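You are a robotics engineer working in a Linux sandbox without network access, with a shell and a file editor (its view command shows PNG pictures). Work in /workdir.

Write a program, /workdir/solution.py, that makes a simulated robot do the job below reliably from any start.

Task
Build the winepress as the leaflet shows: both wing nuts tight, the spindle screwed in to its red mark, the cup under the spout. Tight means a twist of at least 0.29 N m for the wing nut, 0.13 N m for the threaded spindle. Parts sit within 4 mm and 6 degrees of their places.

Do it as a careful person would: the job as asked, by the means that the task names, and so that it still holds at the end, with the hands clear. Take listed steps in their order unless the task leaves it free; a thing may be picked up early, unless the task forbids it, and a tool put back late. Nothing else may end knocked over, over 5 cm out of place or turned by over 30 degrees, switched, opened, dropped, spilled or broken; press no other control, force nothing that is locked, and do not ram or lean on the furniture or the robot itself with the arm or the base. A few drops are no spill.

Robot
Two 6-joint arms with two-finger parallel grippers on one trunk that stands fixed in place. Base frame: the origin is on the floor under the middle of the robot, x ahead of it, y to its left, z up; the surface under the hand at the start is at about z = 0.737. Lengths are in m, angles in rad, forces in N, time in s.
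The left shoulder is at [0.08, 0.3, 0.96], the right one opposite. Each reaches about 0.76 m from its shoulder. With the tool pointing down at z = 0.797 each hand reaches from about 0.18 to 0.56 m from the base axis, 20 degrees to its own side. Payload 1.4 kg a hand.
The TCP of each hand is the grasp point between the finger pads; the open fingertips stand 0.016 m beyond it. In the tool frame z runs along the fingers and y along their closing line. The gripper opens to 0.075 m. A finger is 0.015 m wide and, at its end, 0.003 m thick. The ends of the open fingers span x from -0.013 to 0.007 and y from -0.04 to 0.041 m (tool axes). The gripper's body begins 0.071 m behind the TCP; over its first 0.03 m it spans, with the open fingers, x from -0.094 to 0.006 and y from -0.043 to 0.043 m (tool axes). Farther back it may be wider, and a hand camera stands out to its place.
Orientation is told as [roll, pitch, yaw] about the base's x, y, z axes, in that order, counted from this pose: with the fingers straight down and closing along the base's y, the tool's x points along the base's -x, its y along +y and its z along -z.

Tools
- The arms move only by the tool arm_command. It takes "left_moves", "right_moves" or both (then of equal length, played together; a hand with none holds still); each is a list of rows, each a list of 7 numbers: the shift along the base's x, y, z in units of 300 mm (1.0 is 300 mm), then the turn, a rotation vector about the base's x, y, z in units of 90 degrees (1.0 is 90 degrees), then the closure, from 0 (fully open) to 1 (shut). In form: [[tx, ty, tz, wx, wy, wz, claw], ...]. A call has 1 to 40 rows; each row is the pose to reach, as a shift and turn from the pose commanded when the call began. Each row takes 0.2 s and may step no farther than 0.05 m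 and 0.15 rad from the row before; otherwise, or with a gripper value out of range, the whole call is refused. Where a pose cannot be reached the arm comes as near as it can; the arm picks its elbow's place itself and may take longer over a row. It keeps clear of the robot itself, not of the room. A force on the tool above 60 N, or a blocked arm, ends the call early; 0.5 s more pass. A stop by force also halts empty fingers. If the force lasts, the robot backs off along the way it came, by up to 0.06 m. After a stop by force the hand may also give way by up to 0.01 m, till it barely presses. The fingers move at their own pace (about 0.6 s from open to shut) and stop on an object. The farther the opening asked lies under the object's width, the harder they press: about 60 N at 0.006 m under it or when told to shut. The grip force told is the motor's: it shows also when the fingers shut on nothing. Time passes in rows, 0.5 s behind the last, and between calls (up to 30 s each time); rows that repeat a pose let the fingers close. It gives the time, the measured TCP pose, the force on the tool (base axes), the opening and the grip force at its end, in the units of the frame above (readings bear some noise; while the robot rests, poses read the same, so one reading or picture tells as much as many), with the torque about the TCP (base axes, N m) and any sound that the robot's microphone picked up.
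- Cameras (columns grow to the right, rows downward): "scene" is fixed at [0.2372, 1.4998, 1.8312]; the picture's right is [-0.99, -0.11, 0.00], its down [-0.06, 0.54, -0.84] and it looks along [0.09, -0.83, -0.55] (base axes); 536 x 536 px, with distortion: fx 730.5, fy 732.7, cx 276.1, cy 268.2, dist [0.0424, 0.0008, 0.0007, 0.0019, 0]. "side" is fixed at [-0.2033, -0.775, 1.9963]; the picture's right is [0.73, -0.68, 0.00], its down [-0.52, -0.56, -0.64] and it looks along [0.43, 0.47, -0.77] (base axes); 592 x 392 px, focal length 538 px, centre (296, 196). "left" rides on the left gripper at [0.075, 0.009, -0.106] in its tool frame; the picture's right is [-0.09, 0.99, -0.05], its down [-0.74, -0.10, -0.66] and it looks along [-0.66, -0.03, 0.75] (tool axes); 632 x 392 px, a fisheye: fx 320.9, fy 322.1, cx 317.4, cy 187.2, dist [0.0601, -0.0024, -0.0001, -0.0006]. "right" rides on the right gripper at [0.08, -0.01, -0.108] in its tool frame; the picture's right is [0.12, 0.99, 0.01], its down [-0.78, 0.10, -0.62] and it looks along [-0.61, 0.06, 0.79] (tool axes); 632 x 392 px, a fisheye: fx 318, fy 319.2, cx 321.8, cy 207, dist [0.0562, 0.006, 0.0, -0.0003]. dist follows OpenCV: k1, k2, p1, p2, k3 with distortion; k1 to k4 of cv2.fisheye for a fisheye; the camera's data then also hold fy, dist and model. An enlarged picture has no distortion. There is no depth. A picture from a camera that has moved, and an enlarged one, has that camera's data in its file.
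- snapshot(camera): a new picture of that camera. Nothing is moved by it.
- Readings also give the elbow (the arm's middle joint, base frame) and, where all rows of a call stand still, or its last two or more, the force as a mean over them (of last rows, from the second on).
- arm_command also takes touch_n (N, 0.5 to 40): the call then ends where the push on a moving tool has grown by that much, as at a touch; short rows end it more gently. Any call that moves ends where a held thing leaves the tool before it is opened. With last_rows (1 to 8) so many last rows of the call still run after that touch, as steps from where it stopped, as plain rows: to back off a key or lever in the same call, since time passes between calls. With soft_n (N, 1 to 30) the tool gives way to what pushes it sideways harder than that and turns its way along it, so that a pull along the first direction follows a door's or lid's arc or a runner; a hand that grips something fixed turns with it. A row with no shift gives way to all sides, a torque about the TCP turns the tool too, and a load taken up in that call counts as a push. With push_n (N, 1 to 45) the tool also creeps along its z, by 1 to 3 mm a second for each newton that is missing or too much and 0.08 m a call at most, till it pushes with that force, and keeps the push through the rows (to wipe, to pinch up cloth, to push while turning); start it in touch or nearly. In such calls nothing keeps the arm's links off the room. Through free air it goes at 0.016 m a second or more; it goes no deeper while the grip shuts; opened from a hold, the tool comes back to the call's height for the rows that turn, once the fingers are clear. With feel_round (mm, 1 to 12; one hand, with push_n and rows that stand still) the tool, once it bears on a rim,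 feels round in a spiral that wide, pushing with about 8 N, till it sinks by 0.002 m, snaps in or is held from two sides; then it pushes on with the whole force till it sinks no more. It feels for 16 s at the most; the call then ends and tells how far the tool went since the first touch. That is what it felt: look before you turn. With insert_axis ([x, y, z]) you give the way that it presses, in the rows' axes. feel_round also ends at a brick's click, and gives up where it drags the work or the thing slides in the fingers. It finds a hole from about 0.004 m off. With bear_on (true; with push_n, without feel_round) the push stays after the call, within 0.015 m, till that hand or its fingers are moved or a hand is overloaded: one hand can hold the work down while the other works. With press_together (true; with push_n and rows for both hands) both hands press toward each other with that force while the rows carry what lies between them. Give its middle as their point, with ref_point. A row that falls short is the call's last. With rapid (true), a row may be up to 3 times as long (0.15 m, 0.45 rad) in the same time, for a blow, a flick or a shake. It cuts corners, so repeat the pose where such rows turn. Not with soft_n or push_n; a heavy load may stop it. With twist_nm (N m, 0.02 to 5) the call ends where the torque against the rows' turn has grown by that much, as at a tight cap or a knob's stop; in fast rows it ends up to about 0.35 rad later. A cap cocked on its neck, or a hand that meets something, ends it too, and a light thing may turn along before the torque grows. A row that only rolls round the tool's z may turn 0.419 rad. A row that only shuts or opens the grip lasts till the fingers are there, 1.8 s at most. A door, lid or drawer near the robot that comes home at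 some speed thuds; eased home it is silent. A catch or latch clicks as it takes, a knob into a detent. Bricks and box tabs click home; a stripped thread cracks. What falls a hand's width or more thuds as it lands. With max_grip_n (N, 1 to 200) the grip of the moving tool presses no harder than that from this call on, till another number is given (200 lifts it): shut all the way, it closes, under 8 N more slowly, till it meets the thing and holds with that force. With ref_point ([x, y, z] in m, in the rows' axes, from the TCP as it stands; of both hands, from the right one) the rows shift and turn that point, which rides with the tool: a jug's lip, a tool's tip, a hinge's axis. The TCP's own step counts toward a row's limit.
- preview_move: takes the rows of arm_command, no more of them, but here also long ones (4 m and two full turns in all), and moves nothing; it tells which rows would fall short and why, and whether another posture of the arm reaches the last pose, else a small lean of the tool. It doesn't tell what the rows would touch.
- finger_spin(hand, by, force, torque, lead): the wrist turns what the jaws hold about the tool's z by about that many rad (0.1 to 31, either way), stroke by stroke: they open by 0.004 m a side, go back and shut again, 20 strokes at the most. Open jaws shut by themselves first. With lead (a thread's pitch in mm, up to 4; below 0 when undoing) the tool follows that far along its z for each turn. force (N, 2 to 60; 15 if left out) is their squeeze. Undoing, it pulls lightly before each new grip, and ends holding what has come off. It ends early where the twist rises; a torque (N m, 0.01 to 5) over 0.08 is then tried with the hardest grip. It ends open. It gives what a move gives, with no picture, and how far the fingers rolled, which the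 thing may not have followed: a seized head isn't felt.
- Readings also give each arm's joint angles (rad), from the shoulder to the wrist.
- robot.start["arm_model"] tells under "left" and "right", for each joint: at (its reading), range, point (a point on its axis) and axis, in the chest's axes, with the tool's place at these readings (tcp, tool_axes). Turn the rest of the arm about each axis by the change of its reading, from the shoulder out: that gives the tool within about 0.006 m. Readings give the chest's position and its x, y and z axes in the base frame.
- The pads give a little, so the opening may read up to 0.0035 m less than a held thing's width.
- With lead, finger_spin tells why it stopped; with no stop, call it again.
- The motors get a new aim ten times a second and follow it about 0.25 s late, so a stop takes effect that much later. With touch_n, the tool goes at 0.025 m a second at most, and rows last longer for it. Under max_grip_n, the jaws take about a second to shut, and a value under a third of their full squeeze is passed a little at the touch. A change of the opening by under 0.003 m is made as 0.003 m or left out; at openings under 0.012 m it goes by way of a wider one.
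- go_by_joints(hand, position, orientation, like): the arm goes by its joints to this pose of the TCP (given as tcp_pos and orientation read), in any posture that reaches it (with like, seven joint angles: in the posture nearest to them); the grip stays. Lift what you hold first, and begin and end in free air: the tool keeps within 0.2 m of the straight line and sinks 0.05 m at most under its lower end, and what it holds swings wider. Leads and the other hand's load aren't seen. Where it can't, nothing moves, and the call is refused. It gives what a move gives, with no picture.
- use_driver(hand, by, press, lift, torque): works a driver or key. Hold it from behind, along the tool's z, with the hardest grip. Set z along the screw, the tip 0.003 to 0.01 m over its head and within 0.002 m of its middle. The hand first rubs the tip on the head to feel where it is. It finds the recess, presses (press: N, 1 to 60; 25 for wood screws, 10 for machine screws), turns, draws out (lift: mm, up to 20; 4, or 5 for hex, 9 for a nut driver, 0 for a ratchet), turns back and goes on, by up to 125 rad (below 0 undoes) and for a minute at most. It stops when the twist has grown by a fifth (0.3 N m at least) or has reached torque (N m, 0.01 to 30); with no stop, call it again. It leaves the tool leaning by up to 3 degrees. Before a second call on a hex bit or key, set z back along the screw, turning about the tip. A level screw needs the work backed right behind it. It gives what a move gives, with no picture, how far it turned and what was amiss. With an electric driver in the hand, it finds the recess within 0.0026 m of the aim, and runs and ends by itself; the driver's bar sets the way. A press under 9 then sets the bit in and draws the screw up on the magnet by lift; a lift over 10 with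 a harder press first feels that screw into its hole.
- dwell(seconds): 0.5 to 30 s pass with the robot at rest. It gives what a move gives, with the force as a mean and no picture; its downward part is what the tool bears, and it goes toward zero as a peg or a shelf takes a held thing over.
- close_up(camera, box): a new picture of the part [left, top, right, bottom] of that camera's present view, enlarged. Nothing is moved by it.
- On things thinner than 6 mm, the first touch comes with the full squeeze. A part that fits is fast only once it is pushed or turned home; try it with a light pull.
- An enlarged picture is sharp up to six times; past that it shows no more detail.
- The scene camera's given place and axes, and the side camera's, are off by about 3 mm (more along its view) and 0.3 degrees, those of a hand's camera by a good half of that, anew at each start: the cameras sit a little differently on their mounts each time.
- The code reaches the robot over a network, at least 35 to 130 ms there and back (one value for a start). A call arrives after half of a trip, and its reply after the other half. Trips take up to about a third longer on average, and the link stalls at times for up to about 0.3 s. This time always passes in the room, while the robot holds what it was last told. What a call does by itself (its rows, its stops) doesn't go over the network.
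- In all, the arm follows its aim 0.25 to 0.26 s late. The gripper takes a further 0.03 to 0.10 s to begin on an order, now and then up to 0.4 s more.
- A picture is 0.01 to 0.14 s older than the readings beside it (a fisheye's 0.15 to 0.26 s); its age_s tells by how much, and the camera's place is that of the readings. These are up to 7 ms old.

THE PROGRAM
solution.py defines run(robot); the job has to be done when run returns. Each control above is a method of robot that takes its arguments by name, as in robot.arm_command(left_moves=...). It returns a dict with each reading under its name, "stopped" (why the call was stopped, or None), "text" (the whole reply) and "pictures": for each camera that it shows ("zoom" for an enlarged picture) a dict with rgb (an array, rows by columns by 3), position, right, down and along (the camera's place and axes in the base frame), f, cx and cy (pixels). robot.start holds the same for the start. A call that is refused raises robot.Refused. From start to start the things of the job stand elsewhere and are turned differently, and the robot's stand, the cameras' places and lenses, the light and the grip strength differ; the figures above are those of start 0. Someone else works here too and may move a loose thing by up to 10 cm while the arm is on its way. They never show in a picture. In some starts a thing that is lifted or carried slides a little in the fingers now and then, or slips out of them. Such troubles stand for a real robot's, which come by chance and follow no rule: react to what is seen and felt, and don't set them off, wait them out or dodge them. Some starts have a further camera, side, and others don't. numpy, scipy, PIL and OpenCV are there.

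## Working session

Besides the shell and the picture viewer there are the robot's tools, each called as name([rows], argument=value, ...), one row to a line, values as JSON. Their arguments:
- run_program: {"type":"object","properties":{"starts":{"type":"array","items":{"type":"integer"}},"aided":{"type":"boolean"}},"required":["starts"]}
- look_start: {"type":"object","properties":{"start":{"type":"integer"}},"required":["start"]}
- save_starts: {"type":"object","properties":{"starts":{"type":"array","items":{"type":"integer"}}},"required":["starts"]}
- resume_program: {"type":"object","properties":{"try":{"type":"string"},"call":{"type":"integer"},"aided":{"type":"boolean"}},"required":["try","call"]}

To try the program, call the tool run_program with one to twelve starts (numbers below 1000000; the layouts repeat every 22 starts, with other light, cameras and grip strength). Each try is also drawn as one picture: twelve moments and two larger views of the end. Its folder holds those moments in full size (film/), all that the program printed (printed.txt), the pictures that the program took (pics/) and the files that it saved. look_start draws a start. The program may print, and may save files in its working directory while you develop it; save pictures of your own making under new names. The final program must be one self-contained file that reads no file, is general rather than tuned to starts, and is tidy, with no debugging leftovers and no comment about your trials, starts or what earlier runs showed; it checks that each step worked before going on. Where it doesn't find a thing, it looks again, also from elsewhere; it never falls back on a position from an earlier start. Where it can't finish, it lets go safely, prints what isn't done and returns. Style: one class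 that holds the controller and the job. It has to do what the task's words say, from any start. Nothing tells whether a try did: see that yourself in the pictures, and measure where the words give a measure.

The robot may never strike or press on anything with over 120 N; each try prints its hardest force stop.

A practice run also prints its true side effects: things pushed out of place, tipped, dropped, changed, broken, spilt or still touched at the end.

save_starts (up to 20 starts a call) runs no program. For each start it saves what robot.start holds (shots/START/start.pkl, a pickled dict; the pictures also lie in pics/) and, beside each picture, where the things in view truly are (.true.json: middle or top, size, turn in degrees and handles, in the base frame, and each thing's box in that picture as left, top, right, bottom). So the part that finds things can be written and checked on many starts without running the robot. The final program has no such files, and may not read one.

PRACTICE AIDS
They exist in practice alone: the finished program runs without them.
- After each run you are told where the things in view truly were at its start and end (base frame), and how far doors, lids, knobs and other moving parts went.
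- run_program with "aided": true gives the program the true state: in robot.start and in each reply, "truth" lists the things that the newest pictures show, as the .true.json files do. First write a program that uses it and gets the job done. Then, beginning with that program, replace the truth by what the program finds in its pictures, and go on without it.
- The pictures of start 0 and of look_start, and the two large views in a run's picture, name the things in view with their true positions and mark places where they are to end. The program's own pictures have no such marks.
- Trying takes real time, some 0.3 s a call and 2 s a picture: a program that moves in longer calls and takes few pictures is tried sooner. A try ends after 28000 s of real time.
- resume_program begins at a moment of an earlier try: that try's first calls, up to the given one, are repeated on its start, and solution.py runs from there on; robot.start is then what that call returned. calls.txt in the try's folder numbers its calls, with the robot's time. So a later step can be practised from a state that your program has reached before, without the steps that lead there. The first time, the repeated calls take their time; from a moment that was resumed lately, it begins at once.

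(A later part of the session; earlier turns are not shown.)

```bash
cd /workdir && ls . src dev runs tmp && wc -l src/* && cat src/00_head.py src/10_geometry.py src/20_parts.py
```

```text
.:
dev
pics
runs
shots
solution.py
src
start0
tmp

dev:
arm0.py
base.py
dimfit.py
dims.pkl
dims.py
dims2.pkl
e1.py
e2.py
e3.py
fit2.py
handfit.py
kin.py
lib.py

runs:
002_start1
004_start4
005_start4
006_start4

src:
00_head.py
10_geometry.py
20_parts.py
30_vision.py
40_arm.py

tmp:
m1.png
m2.png
mont.py
tile.py
   16 src/00_head.py
  240 src/10_geometry.py
  103 src/20_parts.py
  232 src/30_vision.py
  136 src/40_arm.py
  727 total
"""Builds the winepress."""
import functools
import math

import cv2
import numpy as np
from numpy.linalg import norm
from scipy.spatial.transform import Rotation

PI, DEG, MM = math.pi, math.pi / 180, 1e-3
UP = np.array([0.0, 0.0, 1.0])

# Typical colours of the materials; None where it depends on what is mirrored or what lies behind.
COLOURS = {"unknown": None, "steel": None, "green": (105, 140, 100), "red": (165, 45, 50), "mark": (205, 45, 35),
           "beech": (195, 155, 95), "rack": (175, 125, 70), "board": (150, 112, 58), "cream": (210, 210, 175),
           "brass": (175, 120, 25), "black": (42, 42, 40), "dark": (55, 55, 52)}
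# ---------------------------------------------------------------- poses

def rot(vector):
    """Rotation matrix of a rotation vector."""
    return cv2.Rodrigues(np.asarray(vector, float))[0]


def rotvec(matrix):
    """Rotation vector of a rotation matrix."""
    skew = np.array([matrix[2, 1] - matrix[1, 2], matrix[0, 2] - matrix[2, 0], matrix[1, 0] - matrix[0, 1]]) / 2
    sine, cosine = norm(skew), (matrix[0, 0] + matrix[1, 1] + matrix[2, 2] - 1) / 2
    if cosine < -0.99:
        return Rotation.from_matrix(matrix[:3, :3]).as_rotvec()
    return skew * (math.atan2(sine, cosine) / sine if sine > 1e-12 else 1.0)


def pose(at=(0, 0, 0), axes=None):
    """4x4 pose from a place and a rotation matrix."""
    result = np.eye(4)
    result[:3, 3] = at
    if axes is not None:
        result[:3, :3] = axes
    return result


def turn(x=0.0, y=0.0, z=0.0):
    """Pose that only turns, by a rotation vector."""
    return pose(axes=rot([x, y, z]))


def inv(frame):
    return pose(-frame[:3, :3].T @ frame[:3, 3], frame[:3, :3].T)


def carry(frame, points):
    """Points given in a frame, expressed in the frame's parent."""
    return np.asarray(points) @ frame[:3, :3].T + frame[:3, 3]


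def shifted(frame, by):
    return pose(frame[:3, 3] + by, frame[:3, :3])


def nudged(frame, twist):
    """The frame after a small shift and turn along its own axes."""
    return frame @ pose(twist[:3], rot(twist[3:]))


def offset(frame, other):
    """The shift and turn, in the frame's own axes, that lead to the other frame."""
    step = inv(frame) @ other
    return np.r_[step[:3, 3], rotvec(step)]


def between(first, last, part):
    return nudged(first, part * offset(first, last))


def unit(vector):
    return vector / (norm(vector, axis=-1, keepdims=True) + 1e-12)


def wrap(angle, period=2 * PI):
    return (angle + period / 2) % period - period / 2


def heading(vector):
    return math.atan2(vector[1], vector[0])


# ---------------------------------------------------------------- shapes (in millimetres)

class Solid:
    """A convex piece of a shape, or a hole in it: bounding planes and sampled sharp edges."""

    def __init__(self, colour, foot, head, z0, z1, frame=None, radii=None, rims=(True, True)):
        self.colour, self.radii, self.span = colour, radii, (z0, z1)
        self.frame = np.eye(4) if frame is None else frame
        low, high = np.c_[foot, np.full(len(foot), z0)], np.c_[head, np.full(len(head), z1)]
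        sides = unit(np.cross(np.roll(low, -1, 0) - low, high - low))
        self.normals = np.r_[sides, [-UP, UP]] @ self.frame[:3, :3].T
        self.levels = np.sum(self.normals * carry(self.frame, np.r_[low, low[:1], high[:1]]), 1)
        self.corners = carry(self.frame, np.r_[low, high])
        edges = [np.zeros((0, 6))]
        for ring, sharp in zip((low, high), rims):
            if sharp and radii:
                edges.append(self.circle(norm(ring[0, :2]), ring[0, 2]))
            elif sharp:
                edges += map(self.line, ring, np.roll(ring, -1, 0))
        if not radii:
            edges += map(self.line, low, high)
        self.edges = self.placed(np.vstack(edges))

    @staticmethod
    def line(first, last):
        length = norm(last - first)
        count = int(1.73 * length ** 0.6) + 1
        parts = (np.arange(count)[:, None] + 0.5) / count
        return np.c_[first + parts * (last - first), np.tile(unit(last - first), (count, 1))]

    @staticmethod
    def circle(radius, z):
        angle = np.linspace(0, 2 * PI, int(9.7 * radius ** 0.6), endpoint=False)
        cos, sin, zero = np.cos(angle), np.sin(angle), 0 * angle
        return np.c_[radius * cos, radius * sin, zero + z, -sin, cos, zero]

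    def placed(self, edges):
        return np.c_[carry(self.frame, edges[:, :3]), edges[:, 3:] @ self.frame[:3, :3].T]

    def contour(self, eye):
        """Points and directions of the two lines at which a round side turns away from the eye."""
        eye = carry(inv(self.frame), eye)
        (r0, r1), (z0, z1) = self.radii, self.span
        cosine = (r0 + (r1 - r0) * (eye[2] - z0) / (z1 - z0)) / (norm(eye[:2]) + 1e-9)
        if abs(cosine) > 0.95 or z1 - z0 < 2:
            return np.zeros((0, 6))
        lines = []
        for angle in heading(eye) + np.array([1, -1]) * math.acos(cosine):
            out = np.array([math.cos(angle), math.sin(angle), 0])
            lines.append(self.line(r0 * out + z0 * UP, r1 * out + z1 * UP))
        return self.placed(np.vstack(lines))


def rectangle(x, y):
    """Corners of a rectangle; x and y are each a half width or a pair of bounds."""
    (x0, x1), (y0, y1) = [(-side, side) if np.isscalar(side) else sorted(side) for side in (x, y)]
    return [(x0, y0), (x1, y0), (x1, y1), (x0, y1)]


def box(colour, x, y, z, frame=None, **more):
    return Solid(colour, rectangle(x, y), rectangle(x, y), *z, frame, **more)


def rod(colour, radius, z, frame=None, **more):
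    """A cylinder, or with two radii a cone, along z."""
    radii = (radius, radius) if np.isscalar(radius) else radius
    angle = np.linspace(0, 2 * PI, 12 if radii[0] < 15 else 36, endpoint=False)
    circle = np.c_[np.cos(angle), np.sin(angle)]
    return Solid(colour, radii[0] * circle, radii[1] * circle, *z, frame, radii, **more)


class Shape:
    """A union of convex solids, less holes."""

    def __init__(self, solids, holes=()):
        self.solids, self.holes = list(solids), list(holes)
        pieces = self.solids + self.holes
        self.normals = np.vstack([piece.normals for piece in pieces]).astype(np.float32)
        self.levels = np.concatenate([piece.levels for piece in pieces]).astype(np.float32)
        self.firsts = np.cumsum([0] + [len(piece.levels) for piece in pieces[:-1]])
        self.outward = np.concatenate([np.full(len(piece.levels), 1 if piece in self.solids else -1, np.float32)
                                       for piece in pieces])
        self.colours = np.array([list(COLOURS).index(solid.colour) for solid in self.solids])
        self.edges = np.vstack([piece.edges for piece in pieces])
        self.corners = np.vstack([solid.corners for solid in self.solids])
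        self.low, self.high = self.corners.min(0), self.corners.max(0)
        self.middle = (self.low + self.high) / 2
        self.radius = norm(self.corners - self.middle, axis=1).max()

    def cast(self, eye, rays, shrink):
        """For each ray: how far it goes to the surface, the colour there and which face it meets."""
        room = self.levels - shrink * self.outward - self.normals @ eye.astype(np.float32)
        rate = rays.astype(np.float32) @ self.normals.T
        rate[rate == 0] = 1e-9
        reach = room / rate
        fronts = np.where(rate < 0, reach, -np.inf)
        enter = np.maximum.reduceat(fronts, self.firsts, 1)
        leave = np.minimum.reduceat(np.where(rate > 0, reach, np.inf), self.firsts, 1)
        count = len(self.solids)
        hit = enter[:, :count]
        for hole in range(count, len(self.firsts)):
            hit = np.where((enter[:, [hole]] <= hit + 0.02) & (hit < leave[:, [hole]]), leave[:, [hole]], hit)
        hit = np.where((hit < leave[:, :count] - 0.02) & (hit > 0), hit, np.inf)
        depth = hit.min(1)
        face = np.abs(reach - np.minimum(depth, 1e9)[:, None]).argmin(1)
        return depth, self.colours[hit.argmin(1)], self.normals[face] * self.outward[face, None]

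    def distance(self, points):
        """A lower bound of each point's distance from the shape; negative inside."""
        outside = np.maximum.reduceat(points.astype(np.float32) @ self.normals.T - self.levels, self.firsts, 1)
        nearest = outside[:, :len(self.solids)].min(1)
        return np.maximum(nearest, -outside[:, len(self.solids):].min(1)) if self.holes else nearest


class Body:
    """Something with a pose, given in the frame of its parent if it has one."""

    def __init__(self, name, shape=None, local=None, parent=None, scale=MM):
        self.name, self.shape, self.parent, self.scale = name, shape, parent, scale
        self.local = np.eye(4) if local is None else local

    @property
    def pose(self):
        return self.local if self.parent is None else self.parent.pose @ self.local

    @property
    def at(self):
        return self.pose[:3, 3]

    @property
    def middle(self):
        return self.point(self.shape.middle)

    @property
    def radius(self):
        return self.shape.radius * self.scale

    def point(self, millimetres):
        return carry(self.pose, np.asarray(millimetres) * self.scale)

    def frame(self, millimetres, yaw=0.0):
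        return self.pose @ pose(np.asarray(millimetres) * self.scale) @ turn(z=yaw)

    def attach(self, parent):
        """Changes the parent and keeps the place."""
        self.local = self.pose if parent is None else inv(parent.pose) @ self.pose
        self.parent = parent

    def distance(self, points, within=0.06):
        local = carry(inv(self.pose), points) / self.scale
        result = np.maximum(self.shape.low - local, local - self.shape.high).max(1)
        near = result * self.scale < within
        if near.any():
            result[near] = self.shape.distance(local[near])
        return result * self.scale


def cast(bodies, eye, rays, shrink=0.0):
    """What rays from the eye meet first: depth, index of the colour and surface normal."""
    depth, colour, normal = np.full(len(rays), np.inf), np.zeros(len(rays), int), np.zeros((len(rays), 3))
    for body in bodies:
        aimed = np.flatnonzero(norm(np.cross(rays, body.middle - eye), axis=1) < body.radius)
        if len(aimed):
            frame = body.pose
            far, paint, facing = body.shape.cast(carry(inv(frame), eye) / body.scale,
                                                 rays[aimed] @ frame[:3, :3], shrink)
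            first = far * body.scale < depth[aimed]
            depth[aimed[first]], colour[aimed[first]] = far[first] * body.scale, paint[first]
            normal[aimed[first]] = facing[first] @ frame[:3, :3].T
    return depth, colour, normal
# ---------------------------------------------------------------- the kit (in millimetres, at its nominal size)

BOARD_TOP, TRAY_TOP, SHOULDER, STUD_TOP, POST_Y, CUP_X = 11.5, 61.8, 186.6, 211.5, 92.0, -122.0
SLOT_RADIUS, SLOT_FLOOR, FOOT_HEIGHT, STAVE_LENGTH = 56.0, 4.0, 18.0, 75.0
BEAM_HEIGHT, BUSH_TOP, RED_MARK, HANDLE_Z = 14.0, 24.0, 25.0, 94.0
RACK_PLACES = [(x, y, 6.0) for x in (-30, 30) for y in (-90, -45, 0, 45, 90)]
TOP_RIM, NO_RIMS = {"rims": (False, True)}, {"rims": (False, False)}


def press_shape():
    """Board, tray and posts. The origin is on the table, under the middle of the tray; the spout points to -x."""
    solids = [box("board", (-159.5, 93.8), 134.3, (0, BOARD_TOP)),
              rod("board", 26.3, (0, BOARD_TOP + 0.2), pose((CUP_X, 0, 0)), **TOP_RIM),
              rod("cream", 29.2, (0, BOARD_TOP + 0.1), pose((CUP_X, 0, 0)), **TOP_RIM),
              box("cream", 85, 125, (58, TRAY_TOP), rims=(True, False)),
              box("cream", (81.5, 85), 125, (TRAY_TOP, 70), **TOP_RIM),
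              box("cream", (-105.8, -85), 11.2, (58, TRAY_TOP))]
    for side in (1, -1):
        post = pose((0, side * POST_Y, 0))
        solids += [box("cream", 85, (side * 121.5, side * 125), (TRAY_TOP, 70), **TOP_RIM),
                   box("cream", (-85, -81.5), (side * 11.2, side * 125), (TRAY_TOP, 70), **TOP_RIM),
                   box("cream", (-105.8, -81.5), (side * 7.8, side * 11.2), (TRAY_TOP, 70), **TOP_RIM),
                   rod("steel", 10, (TRAY_TOP, 74), post, rims=(True, False)),
                   rod("steel", 6, (74, SHOULDER), post, **TOP_RIM),
                   rod("steel", 3.9, (SHOULDER, STUD_TOP), post, **TOP_RIM)]
        solids += [rod("mark", (11.5, 8), (BOARD_TOP, 58), pose((x, side * 105, 0))) for x in (65, -65)]
        solids += [rod("steel", 5.3, (BOARD_TOP, 15.3), pose((x, side * 120, 0)), **TOP_RIM) for x in (-145.2, -100.2)]
    return Shape(solids)


def slot_frame(index):
    """A slot's floor in the foot ring: x runs along the slot, y outward."""
    return turn(z=index * 36 * DEG) @ pose((0, SLOT_RADIUS, SLOT_FLOOR))


def foot_shape():
    solids = [rod("red", 68.6, (0, FOOT_HEIGHT))]
    for end in (1, -1):
        solids += [box("red", (end * 64, end * 100.7), (side * 11.1, side * 16.8), (0, 11.7)) for side in (1, -1)]
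        solids.append(box("red", (end * 64, end * 81), 11.1, (0, 11.7)))
    slots = [box("red", 13.3, 5.3, (0, FOOT_HEIGHT - SLOT_FLOOR), slot_frame(k), **TOP_RIM) for k in range(10)]
    return Shape(solids, [rod("red", 46.3, (0, FOOT_HEIGHT))] + slots)


def nut_shape():
    wing = [(6.5, 4), (14.2, 6), (20.8, 14), (20.8, 18.8), (18, 22), (13, 21.5), (6.5, 12)]
    wings = [Solid("brass", wing, wing, -2, 2, turn(z=angle) @ turn(x=PI / 2)) for angle in (0, PI)]
    return Shape([rod("brass", (8.8, 7), (0, 12.5))] + wings, [rod("brass", 4.1, (0, 12.5))])


def spindle_shape():
    return Shape([rod("steel", 5.85, (0, RED_MARK), rims=(True, False)), rod("mark", 6, (RED_MARK, 29.8)),
                  rod("steel", 5.85, (29.8, 85), **NO_RIMS), rod("steel", 10, (85, 101.3)),
                  rod("black", 5.8, (-28.2, 28.2), pose((0, 0, HANDLE_Z)) @ turn(y=PI / 2))])


SHAPES = {
    "press": press_shape(), "foot ring": foot_shape(), "wing nut": nut_shape(), "spindle": spindle_shape(),
    "stave": Shape([box("beech", 13, 5, (0.4, STAVE_LENGTH - 0.4))]),
    "rack": Shape([box("rack", 55, 112, (0, 20))]),
    "top ring": Shape([rod("red", 68.5, (0, 15.2))], [rod("red", 46.4, (0, 15.2))]),
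    "plate": Shape([rod("beech", 43.9, (0, 15.5)), rod("steel", 12.9, (15.5, 58))]),
    "beam": Shape([box("red", 107.9, 13.9, (0, 13.6)), rod("brass", 13.3, (13.6, 23.8))],
                  [rod("red", 7.6, (0, 23.8))] + [rod("red", 4.4, (0, 13.6), pose((x, 0, 0))) for x in (POST_Y, -POST_Y)]),
    "cup": Shape([rod("cream", (23.9, 26), (0, 41.6))], [rod("cream", 23.8, (3, 41.6), **TOP_RIM)]),
    "block": Shape([box("beech", 28, 28, (0, 40))]),
}


# ---------------------------------------------------------------- the gripper (in millimetres, tool axes)

# Sections of a finger: z, its span along x, and how far its inner and outer faces lie beyond the opening.
FINGER = [(16, -6, 5, 0, 2.6), (-9, -29, 5.5, 1.2, 9), (-43, -62, 6, 2.8, 24), (-66, -94, 6, 4, 27)]


def finger_solids(opening, sections=FINGER):
    solids = []
    for side in (1, -1):
        cuts = [rectangle((x0, x1), (side * (opening / 2 + inner), side * (opening / 2 + outer)))
                for _, x0, x1, inner, outer in sections]
        solids += [Solid("dark", cuts[k + 1], cuts[k], sections[k + 1][0], sections[k][0], rims=(False, k == 0))
                   for k in range(len(sections) - 1)]
    return solids


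@functools.lru_cache(None)
def gripper_shape(opening):
    return Shape(finger_solids(opening) + [box("dark", (-94, 6), 43, (-87, -66)),
                                           rod("dark", 29, (-200, -87), pose((-44, 0, 0)))])


@functools.lru_cache(None)
def gripper_balls(opening):
    """Balls (x, y, z, radius; in metres) that fill the gripper."""
    balls, sections = [], np.array(FINGER[::-1])
    for z in (14.6, 10.5, 6, 0, -8, -18, -32, -52):
        x0, x1, inner, outer = [np.interp(z, sections[:, 0], column) for column in sections[:, 1:].T]
        radius = (outer - inner) / 2
        balls += [(x, side * (opening / 2 + inner + radius), z, radius)
                  for x in np.linspace(x0 + radius, x1 - radius, 4) for side in (1, -1)]
    balls += [(x, y, -76, 14) for x in (-82, -56, -30, -6) for y in (-31, 0, 31)]
    balls += [(-44, 0, z, 32) for z in (-105, -140, -175)] + [(-78, 0, -100, 17)]
    return np.array(balls) * MM
```

```bash
cd /workdir && cat src/30_vision.py src/40_arm.py dev/lib.py
```

```text
# ---------------------------------------------------------------- pictures

def tone(rgb):
    """Log colour as (red against green, yellow against blue, brightness): light only shifts it."""
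    logs = np.log(np.asarray(rgb, np.float32) + 10)
    return logs @ np.array([[1, 0.4, 0.12], [-1, 0.4, 0.12], [0, -0.8, 0.12]], np.float32)


TONES = np.array([tone(rgb) if rgb else np.full(3, np.nan) for rgb in COLOURS.values()])


class View:
    """One picture, with its lens and the body that carries the camera."""

    def __init__(self, picture, carrier, mount):
        self.picture, self.carrier, self.mount = picture, carrier, mount
        self.rgb = cv2.GaussianBlur(picture["rgb"].astype(np.float32), (0, 0), 0.7)
        self.size = np.array(self.rgb.shape[1::-1])
        self.focal = np.array([picture["f"], picture.get("fy", picture["f"])])
        self.centre = np.array([picture["cx"], picture["cy"]]) - 0.5

    @property
    def pose(self):
        return self.carrier.pose @ self.mount

    @property
    def eye(self):
        return self.pose[:3, 3]

    def lens(self, local):
        """Pixels of points given in the camera's axes."""
        model, k = self.picture.get("model"), self.picture.get("dist")
        if model == "fisheye":
            side = norm(local[..., :2], axis=-1, keepdims=True) + 1e-12
            angle = np.minimum(np.arctan2(side, local[..., 2:]), 1.6)
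            flat = local[..., :2] / side * angle * np.polyval([k[3], k[2], k[1], k[0], 1], angle ** 2)
        else:
            flat = local[..., :2] / np.maximum(local[..., 2:], 1e-4)
            if model == "radial":
                square = np.sum(flat ** 2, -1, keepdims=True)
                skew = np.array([k[3], k[2]])
                flat = flat * (np.polyval([k[4], k[1], k[0], 1], square) + 2 * (flat @ skew)[..., None]) + skew * square
        return flat * self.focal + self.centre

    def project(self, points):
        return self.lens(carry(inv(self.pose), points))

    def rays(self, pixels):
        """Unit directions in the room of the given pixels."""
        flat = (pixels - self.centre) / self.focal
        for _ in range(8):
            side = norm(flat, axis=-1, keepdims=True) + 1e-12
            fisheye = self.picture.get("model") == "fisheye"
            local = np.concatenate([flat, side / np.tan(side) if fisheye else np.ones_like(side)], -1)
            flat = flat + 0.9 * (pixels - self.lens(local)) / self.focal
        return unit(local) @ self.pose[:3, :3].T

    def inside(self, pixels, margin=2):
        return np.all((pixels > margin) & (pixels < self.size - 1 - margin), -1)

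    def sample(self, pixels, image=None):
        grid = np.clip(pixels, -5, 5000).astype(np.float32)
        return cv2.remap(self.rgb if image is None else image, grid, None, cv2.INTER_LINEAR,
                         borderMode=cv2.BORDER_REPLICATE)


class Outline:
    """The edges of a body that a view should show, and the change of colour due across each."""

    def __init__(self, view, body, scene, most=500):
        self.view, self.body = view, body
        eye, shape = view.eye, body.shape
        local_eye = carry(inv(body.pose), eye) / body.scale
        edges = np.vstack([shape.edges] + [s.contour(local_eye) for s in shape.solids if s.radii])
        points, along = body.point(edges[:, :3]), edges[:, 3:] @ body.pose[:3, :3].T
        rays, far = unit(points - eye), norm(points - eye, axis=1)
        across = np.cross(rays, along)
        keep = np.flatnonzero(view.inside(view.project(points)) & (norm(across, axis=1) > 0.25))
        keep = keep[cast(scene, eye, rays[keep], 0.25)[0] > far[keep] - 0.1 * MM]
        if len(keep) > most:
            keep = keep[np.linspace(0, len(keep) - 1, most).astype(int)]
        points, across, far = points[keep], unit(across[keep]), far[keep]
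        aside = across * np.maximum(0.7 * MM, 1.2 * far / view.focal[0])[:, None]
        (far0, paint0, face0), (far1, paint1, face1) = [cast(scene, eye, unit(points + way * aside - eye))
                                                        for way in (-1, 1)]
        jump = np.abs(np.minimum(far0, 9) - np.minimum(far1, 9)) > 12 * norm(aside, axis=1)
        real = (paint0 != paint1) | (np.sum(face0 * face1, 1) < 0.7) | jump
        self.local, self.across = edges[keep[real], :3], across[real]
        self.change = (TONES[paint1] - TONES[paint0])[real]
        self.plain = (paint0 == paint1)[real]
        self.known = norm(np.nan_to_num(self.change), axis=1) > 0.2
        self.change[~self.known] = 0
        self.pixels = view.project(points[real])
        direction = unit(view.project(points[real] + 1e-4 * along[keep[real]]) - self.pixels)
        self.normal = direction[:, ::-1] * [1, -1]
        gain = np.sum(self.normal * (view.project(points[real] + 1e-4 * self.across) - self.pixels), 1) / 1e-4
        self.normal *= np.sign(gain)[:, None]
        self.gain = np.abs(gain)  # pixels to the metre
        self.found = self.worth = self.match = None

    def __len__(self):
        return len(self.local)

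    def likeness(self, change):
        """How well measured changes of tone (points by samples by 3) agree with the expected ones: 0 to 1."""
        due = self.change[:, None, :]
        part = np.sum(change * due, -1) / (np.sum(due * due, -1) + 1e-6)
        size = np.sum(change * change, -1)
        aligned = part ** 2 * np.sum(due * due, -1) / (size + 1e-6)
        coloured = np.clip(1.6 * part, 0, 1) * aligned
        some = size / (size + 0.07 ** 2)
        grey = np.where(self.plain[:, None], np.exp(-(change[..., 0] / 0.4) ** 2), 1)
        return np.where(self.known[:, None], np.maximum(coloured, 0.04 * some), 0.45 * some * grey)

    def search(self, reach):
        """Finds the likeliest edges within the reach (m) on both sides of each point."""
        half = int(np.clip(reach * np.median(self.gain), 3, 70)) + 3
        steps = np.arange(-half, half + 1)
        line = self.pixels[:, None] + steps[:, None] * self.normal[:, None]
        along = self.normal[:, None, ::-1] * [1, -1]
        rgb = sum(self.view.sample(line + way * along) for way in (-2, 0, 2)) / 3
        slope = norm(rgb[:, 2:] - rgb[:, :-2], axis=-1)
        before, here, after = slope[:, :-2], slope[:, 1:-1], slope[:, 2:]
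        tones = tone(rgb)
        worth = self.likeness(tones[:, 4:] - tones[:, :-4])
        worth *= (here > before) & (here >= after) & (here > 4) & self.view.inside(line[:, 2:-2])
        place = steps[2:-2] + 0.5 * (after - before) / np.maximum(2 * here - before - after, 1e-3)
        best = np.argsort(-worth, 1)[:, :6]
        self.found, self.worth = np.take_along_axis(place, best, 1), np.take_along_axis(worth, best, 1)

    def misfit(self, blur):
        """For each point: where it is, how its misfit changes as it moves, the misfit (px) and its weight."""
        points = self.body.point(self.local)
        probes = self.view.project(points[:, None] + 1e-5 * np.r_[np.zeros((1, 3)), np.eye(3)])
        sideways = np.sum((probes - self.pixels[:, None]) * self.normal[:, None], -1)
        slope = (sideways[:, 1:] - sideways[:, :1]) / 1e-5
        gaps = self.found - sideways[:, :1]
        spread = np.hypot(0.8, blur * self.gain)
        votes = self.worth * np.exp(-0.5 * np.minimum((gaps / spread[:, None]) ** 2, 60))
        total = votes.sum(1)
        self.match = total / (total + 0.15)
        miss = np.sum(votes * gaps, 1) / (total + 1e-9)
        return points, slope, miss, self.match / spread ** 2 / (1 + len(self) / 100)


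def spread(shift, tilt):
    """Covariance of a pose from its uncertainties along (mm) and about (degrees) its axes."""
    return np.diag(np.r_[np.ones(3) * shift * MM, np.ones(3) * tilt * DEG] ** 2)


def equations(outlines, free, blur):
    """Normal equations of the edge misfits in the poses of the free bodies; the last unknown is the size."""
    matrix, vector = np.zeros((6 * len(free) + 1,) * 2), np.zeros(6 * len(free) + 1)
    for outline in outlines:
        points, slope, miss, weight = outline.misfit(blur)
        rows = np.zeros((len(points), len(vector)))
        for link, sign in ((outline.body, 1), (outline.view.carrier, -1)):
            while link is not None:
                if link in free:
                    frame, first = link.pose, 6 * free.index(link)
                    rows[:, first:first + 3] += sign * slope @ frame[:3, :3]
                    rows[:, first + 3:first + 6] += sign * np.cross(points - frame[:3, 3], slope) @ frame[:3, :3]
                link = link.parent
        rows[:, -1] = np.sum(slope * (points - outline.body.at), 1)
        matrix += rows.T @ (rows * weight[:, None])
        vector += rows.T @ (miss * weight)
    return matrix, vector


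def fit(pairs, priors, scene, reach, resize=0.0, sized=()):
    """Moves the bodies in priors ({body: covariance}) until each (view, body) pair's edges meet the picture.

    Returns the final outlines and the covariance of all unknowns."""
    free, first = list(priors), [body.local for body in priors]
    stiffness = np.zeros((6 * len(free) + 1,) * 2)
    for k, body in enumerate(free):
        stiffness[6 * k:6 * k + 6, 6 * k:6 * k + 6] = np.linalg.inv(priors[body] + 1e-14 * np.eye(6))
    stiffness[-1, -1] = 1 / (resize ** 2 + 1e-14)
    grown, matrix, outlines = 0.0, 0 * stiffness, []
    rounds = max(2, math.ceil(math.log(reach / MM) / math.log(2.5)) + 1)
    for wide in np.geomspace(reach, MM, rounds):
        outlines = [Outline(view, body, scene(view)) for view, body in pairs]
        outlines = [outline for outline in outlines if len(outline) > 5]
        for outline in outlines:
            outline.search(1.3 * wide)
        for blur in wide * np.array([0.6, 0.5, 0.4, 0.3, 0.3, 0.3]):
            matrix, vector = equations(outlines, free, blur)
            strayed = np.concatenate([offset(start, body.local) for start, body in zip(first, free)] + [[grown]])
            step = np.linalg.solve(matrix + stiffness, vector - stiffness @ strayed)
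            for k, body in enumerate(free):
                body.local = nudged(body.local, step[6 * k:6 * k + 6])
            for body in sized:
                body.scale *= 1 + step[-1]
            grown += step[-1]
    return outlines, np.linalg.inv(matrix + stiffness)


def patches(view, bodies, scene, count=500):
    """Points on and about the bodies with the tone that each should show."""
    rng = np.random.default_rng(0)
    points = np.vstack([body.point(body.shape.edges[rng.integers(len(body.shape.edges), size=count), :3])
                        + rng.normal(0, 0.002 + 0.06 * body.radius, (count, 3)) for body in bodies])
    rays = unit(rng.permutation(points[view.inside(view.project(points))])[:count] - view.eye)
    depth, paint, _ = cast(scene, view.eye, rays)
    plain = np.isfinite(TONES[paint, 0]) & (paint != list(COLOURS).index("dark"))
    return view.eye + rays[plain] * depth[plain, None], TONES[paint[plain]]


def align(view, bodies, mover, doubt, scene):
    """Moves one body, within its covariance, to where the colours of the picture fit the bodies best."""
    points, due = patches(view, bodies, scene)
    if len(points) < 30:
        return 0.0
    rng = np.random.default_rng(0)
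    hues = tone(cv2.GaussianBlur(view.rgb, (0, 0), 1.5))[..., :2]
    due = due[:, :2] - due[:, :2].mean(0)
    local, camera = carry(inv(mover.pose), points), inv(view.pose) @ mover.pose
    mean = np.zeros(6)
    for _ in range(7):
        twists = rng.multivariate_normal(mean, doubt, 250)
        turns = Rotation.from_rotvec(twists[:, 3:]).as_matrix()
        if mover is view.carrier:
            moved = (local - twists[:, None, :3]) @ turns
        else:
            moved = local @ turns.transpose(0, 2, 1) + twists[:, None, :3]
        seen = view.sample(view.lens(carry(camera, moved)), hues)
        seen -= seen.mean(1, keepdims=True)
        score = np.sum(seen * due, (1, 2)) / (norm(seen, axis=(1, 2)) * norm(due) + 1e-9)
        best = twists[np.argsort(-score)[:20]]
        mean, doubt = best.mean(0), np.cov(best.T) + 0.15 * doubt
    mover.local = nudged(mover.local, mean)
    return score.max()
# ---------------------------------------------------------------- one arm

TOOL_DOWN = np.diag([-1.0, 1.0, -1.0])
FULL_OPENING = 0.075


def tool_pose(at, azimuth, tilt):
    """A tool pose with a level closing line; the fingers lean from straight down toward the azimuth."""
    return pose(at, rot(azimuth * UP) @ rot([0, -tilt, 0]) @ TOOL_DOWN)


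def camera_pose(picture):
    axes = np.c_[picture["right"], picture["down"], picture["along"]]
    return pose(picture["position"], Rotation.from_matrix(axes).as_matrix())


class Arm:
    """Kinematics of an arm, and a running estimate of how its true hand differs from the readings.

    Joint angles are (swing, shoulder, elbow, wrist pitch, wrist yaw, roll), signed alike for both arms."""

    LEAD, UPPER, FORE, CRANK, WRIST = 0.02, 0.264, 0.2523, 0.2402, 0.074
    TOOL = np.array([0.044, 0.0, 0.1662])
    PLAY = np.array([0.002, 0.0015, 0.0015, 0.005, 0.006, 0.008])  # backlash of the joints

    def __init__(self, name, start):
        self.name, self.side = name, 1 if name == "left" else -1
        model = start["arm_model"][name]
        self.base = np.array(start["chest position"]) + [*model["point"][0][:2], model["point"][1][2]]
        self.limits = np.delete(np.array(model["range"]), 2, 0) - np.array([0, 0, 0, 0, PI / 2, 0])[:, None]
        self.limits[0], self.limits[2, 0] = (-1.9, 1.9), self.CRANK + 0.12
        self.read = self.reading(start)
        self.aim, self.claw, self.opening = self.read.copy(), 0.0, FULL_OPENING
        self.joints, self.force = self.inverse(self.read), np.zeros(3)
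        self.mount = inv(self.read) @ camera_pose(start["pictures"][name])
        self.hand = Body(name + " hand", gripper_shape(75), self.read.copy())
        self.held = None
        # Errors: backlash (6), joint offsets (6), sag (3), shift and swing of the arm's foot (4), camera shift (3).
        self.errors = np.zeros(22)
        self.doubt = np.diag(np.r_[self.PLAY, 0.006, 0.008, 0.012, 0.025, 0.025, 0.06, [0.01] * 3,
                                   [0.004] * 3, 0.004, [0.001] * 3] ** 2)

    def reading(self, reply):
        axes = Rotation.from_euler("xyz", reply[self.name + "_orientation"]).as_matrix() @ TOOL_DOWN
        return pose(reply[self.name + "_tcp_pos"], axes)

    def links(self, joints):
        """Shoulder, elbow, pitch joint and wrist centre; the wrist's axes; the tool's pose."""
        swing, shoulder, elbow, pitch, yaw, roll = joints
        out = np.array([math.cos(swing), math.sin(swing), 0])
        points = [self.base + self.LEAD * out]
        for length, angle in ((self.UPPER, shoulder), (self.FORE, shoulder + elbow - self.CRANK),
                              (self.WRIST, shoulder + elbow + pitch)):
            points.append(points[-1] + length * (math.sin(angle) * out + math.cos(angle) * UP))
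        wrist = rot(swing * UP) @ rot([0, shoulder + elbow + pitch, 0])
        axes = wrist @ rot([yaw, 0, 0]) @ rot(roll * UP)
        return points, wrist, pose(points[-1] + axes @ self.TOOL, axes)

    def forward(self, joints):
        return self.links(joints)[2]

    def inverse(self, tool):
        """Joint angles for a tool pose, whatever the limits; None if it is too far away."""
        centre = tool[:3, 3] - tool[:3, :3] @ self.TOOL - self.base
        swing = heading(centre)
        axes = rot(-swing * UP) @ tool[:3, :3]
        lean = math.atan2(axes[0, 2], axes[2, 2]) % (2 * PI)
        out = norm(centre[:2]) - self.LEAD - self.WRIST * math.sin(lean)
        high = centre[2] - self.WRIST * math.cos(lean)
        cosine = (out ** 2 + high ** 2 - self.UPPER ** 2 - self.FORE ** 2) / (2 * self.UPPER * self.FORE)
        if abs(cosine) > 1.02:
            return None
        bend = math.acos(max(-1.0, min(1.0, cosine)))
        shoulder = math.atan2(out, high) - math.atan2(self.FORE * math.sin(bend), self.UPPER + self.FORE * math.cos(bend))
        return np.array([swing, shoulder, bend + self.CRANK, lean - shoulder - bend - self.CRANK,
                         -math.asin(max(-1.0, min(1.0, axes[1, 2]))), math.atan2(axes[1, 0], axes[1, 1])])

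    def slack(self, joints):
        """How far the joints are from their limits; negative if the pose is out of reach."""
        return -1.0 if joints is None else min((joints - self.limits[:, 0]).min(), (self.limits[:, 1] - joints).min())

    def influence(self, joints):
        """How each of the errors moves the hand, in the hand's axes."""
        points, wrist, tool = self.links(joints)
        axes = np.array([UP, wrist[:, 1], wrist[:, 1], wrist[:, 1], wrist[:, 0], tool[:3, 2], UP])
        pivots = np.array([self.base, *points, points[3], (0.5, 0, 0)])
        turning = np.r_[tool[:3, :3].T @ np.cross(axes, tool[:3, 3] - pivots).T, tool[:3, :3].T @ axes.T]
        weight_at = points[3] + 0.04 * tool[:3, 2]
        levers = np.cross(weight_at - pivots[1:4], -UP) @ wrist[:, 1] / [0.4, 0.3, 0.11]
        return np.c_[turning[:, :6], turning[:, :6], turning[:, 1:4] * levers,
                     np.r_[tool[:3, :3].T, np.zeros((3, 3))], turning[:, 6], np.eye(6, 3)]

    def hand_doubt(self):
        influence = self.influence(self.joints)
        return influence @ self.doubt @ influence.T

    def reading_for(self, true_pose):
        """What the readings will be when the hand truly is at this pose."""
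        joints = self.inverse(true_pose)
        return true_pose @ inv(nudged(np.eye(4), self.influence(self.joints if joints is None else joints) @ self.errors))

    def loosen(self, kept):
        """Forgets all but a part of what is known about the backlash."""
        keep = np.r_[np.ones(6) * kept, np.ones(16)]
        self.errors, self.doubt = self.errors * keep, self.doubt * np.outer(keep, keep)
        self.doubt[:6, :6] += np.diag((1 - keep[:6] ** 2) * self.PLAY ** 2)

    def update(self, reply):
        """Takes in the readings of a reply."""
        self.read, self.opening = self.reading(reply), reply[self.name + "_width"]
        self.force = np.array(reply[self.name + "_wrist_force"])
        joints = self.inverse(self.read)
        self.loosen(np.exp(-np.abs(joints - self.joints) / 0.25))
        self.joints = joints
        self.hand.local = nudged(self.read, self.influence(joints) @ self.errors)
        self.hand.shape = gripper_shape(max(0, round(self.opening / MM)))

    def learn(self, seen_pose, seen_doubt):
        """Takes in the hand's pose as fitted to pictures, starting from the present estimate."""
        influence, doubt = self.influence(self.joints), self.hand_doubt()
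        gain = self.doubt @ influence.T @ np.linalg.inv(doubt)
        self.errors = self.errors + gain @ (offset(self.read, seen_pose) - influence @ self.errors)
        self.doubt = self.doubt - gain @ (doubt - seen_doubt) @ gain.T

    def hand_balls(self, tool, opening):
        """Balls that fill the gripper, its camera and the camera's stalk."""
        camera = self.mount[:3, 3] - 0.011 * self.mount[:3, 2]
        stalk = np.linspace([-0.012, 0, -0.12], camera, 9)
        balls = np.r_[gripper_balls(round(opening / MM)), np.c_[stalk, [0.007] * 8 + [0.017]]]
        return np.c_[carry(tool, balls[:, :3]), balls[:, 3]]

    def link_balls(self, joints):
        """Balls that fill the arm from the elbow to the wrist."""
        (_, elbow, pitch, centre), wrist, _ = self.links(joints)
        middles = np.r_[np.linspace(elbow, pitch, 6), [centre - 0.06 * wrist[:, 0], (pitch + centre) / 2 - 0.04 * wrist[:, 0]]]
        return np.c_[middles, [0.055, 0.055] + [0.042] * 6]
import glob as _g, pickle, json, time, sys, os
for _f in sorted(_g.glob('/workdir/src/[0-9]*.py')): exec(compile(open(_f).read(),_f,'exec'))
from PIL import Image
np.set_printoptions(precision=2,suppress=True,linewidth=170)
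def campose(p): return pose(p['position'],Rotation.from_matrix(np.c_[p['right'],p['down'],p['along']]).as_matrix())
def draw(view,outlines,sc=1):
    im=cv2.resize(view.picture['rgb'],None,fx=sc,fy=sc,interpolation=cv2.INTER_CUBIC)
    for o in outlines:
        if o.view is not view: continue
        uv=(view.project(o.body.point(o.local))+0.5)*sc-0.5
        for k,u in enumerate(uv):
            c=(255,255,0) if o.match is None else ((0,255,255) if o.match[k]>0.4 else (255,0,255))
            if np.abs(u).max()<9000: cv2.circle(im,(int(u[0]*16),int(u[1]*16)),10,c,-1,cv2.LINE_AA,4)
    return im
def tile(ims,nc,f='/workdir/tmp/m1.png'):
    H=max(i.shape[0] for i in ims); W=max(i.shape[1] for i in ims); nr=(len(ims)+nc-1)//nc
    o=np.zeros((H*nr,W*nc,3),np.uint8)
    for k,im in enumerate(ims): o[(k//nc)*H:(k//nc)*H+im.shape[0],(k%nc)*W:(k%nc)*W+im.shape[1]]=im
    Image.fromarray(o).save(f)
```

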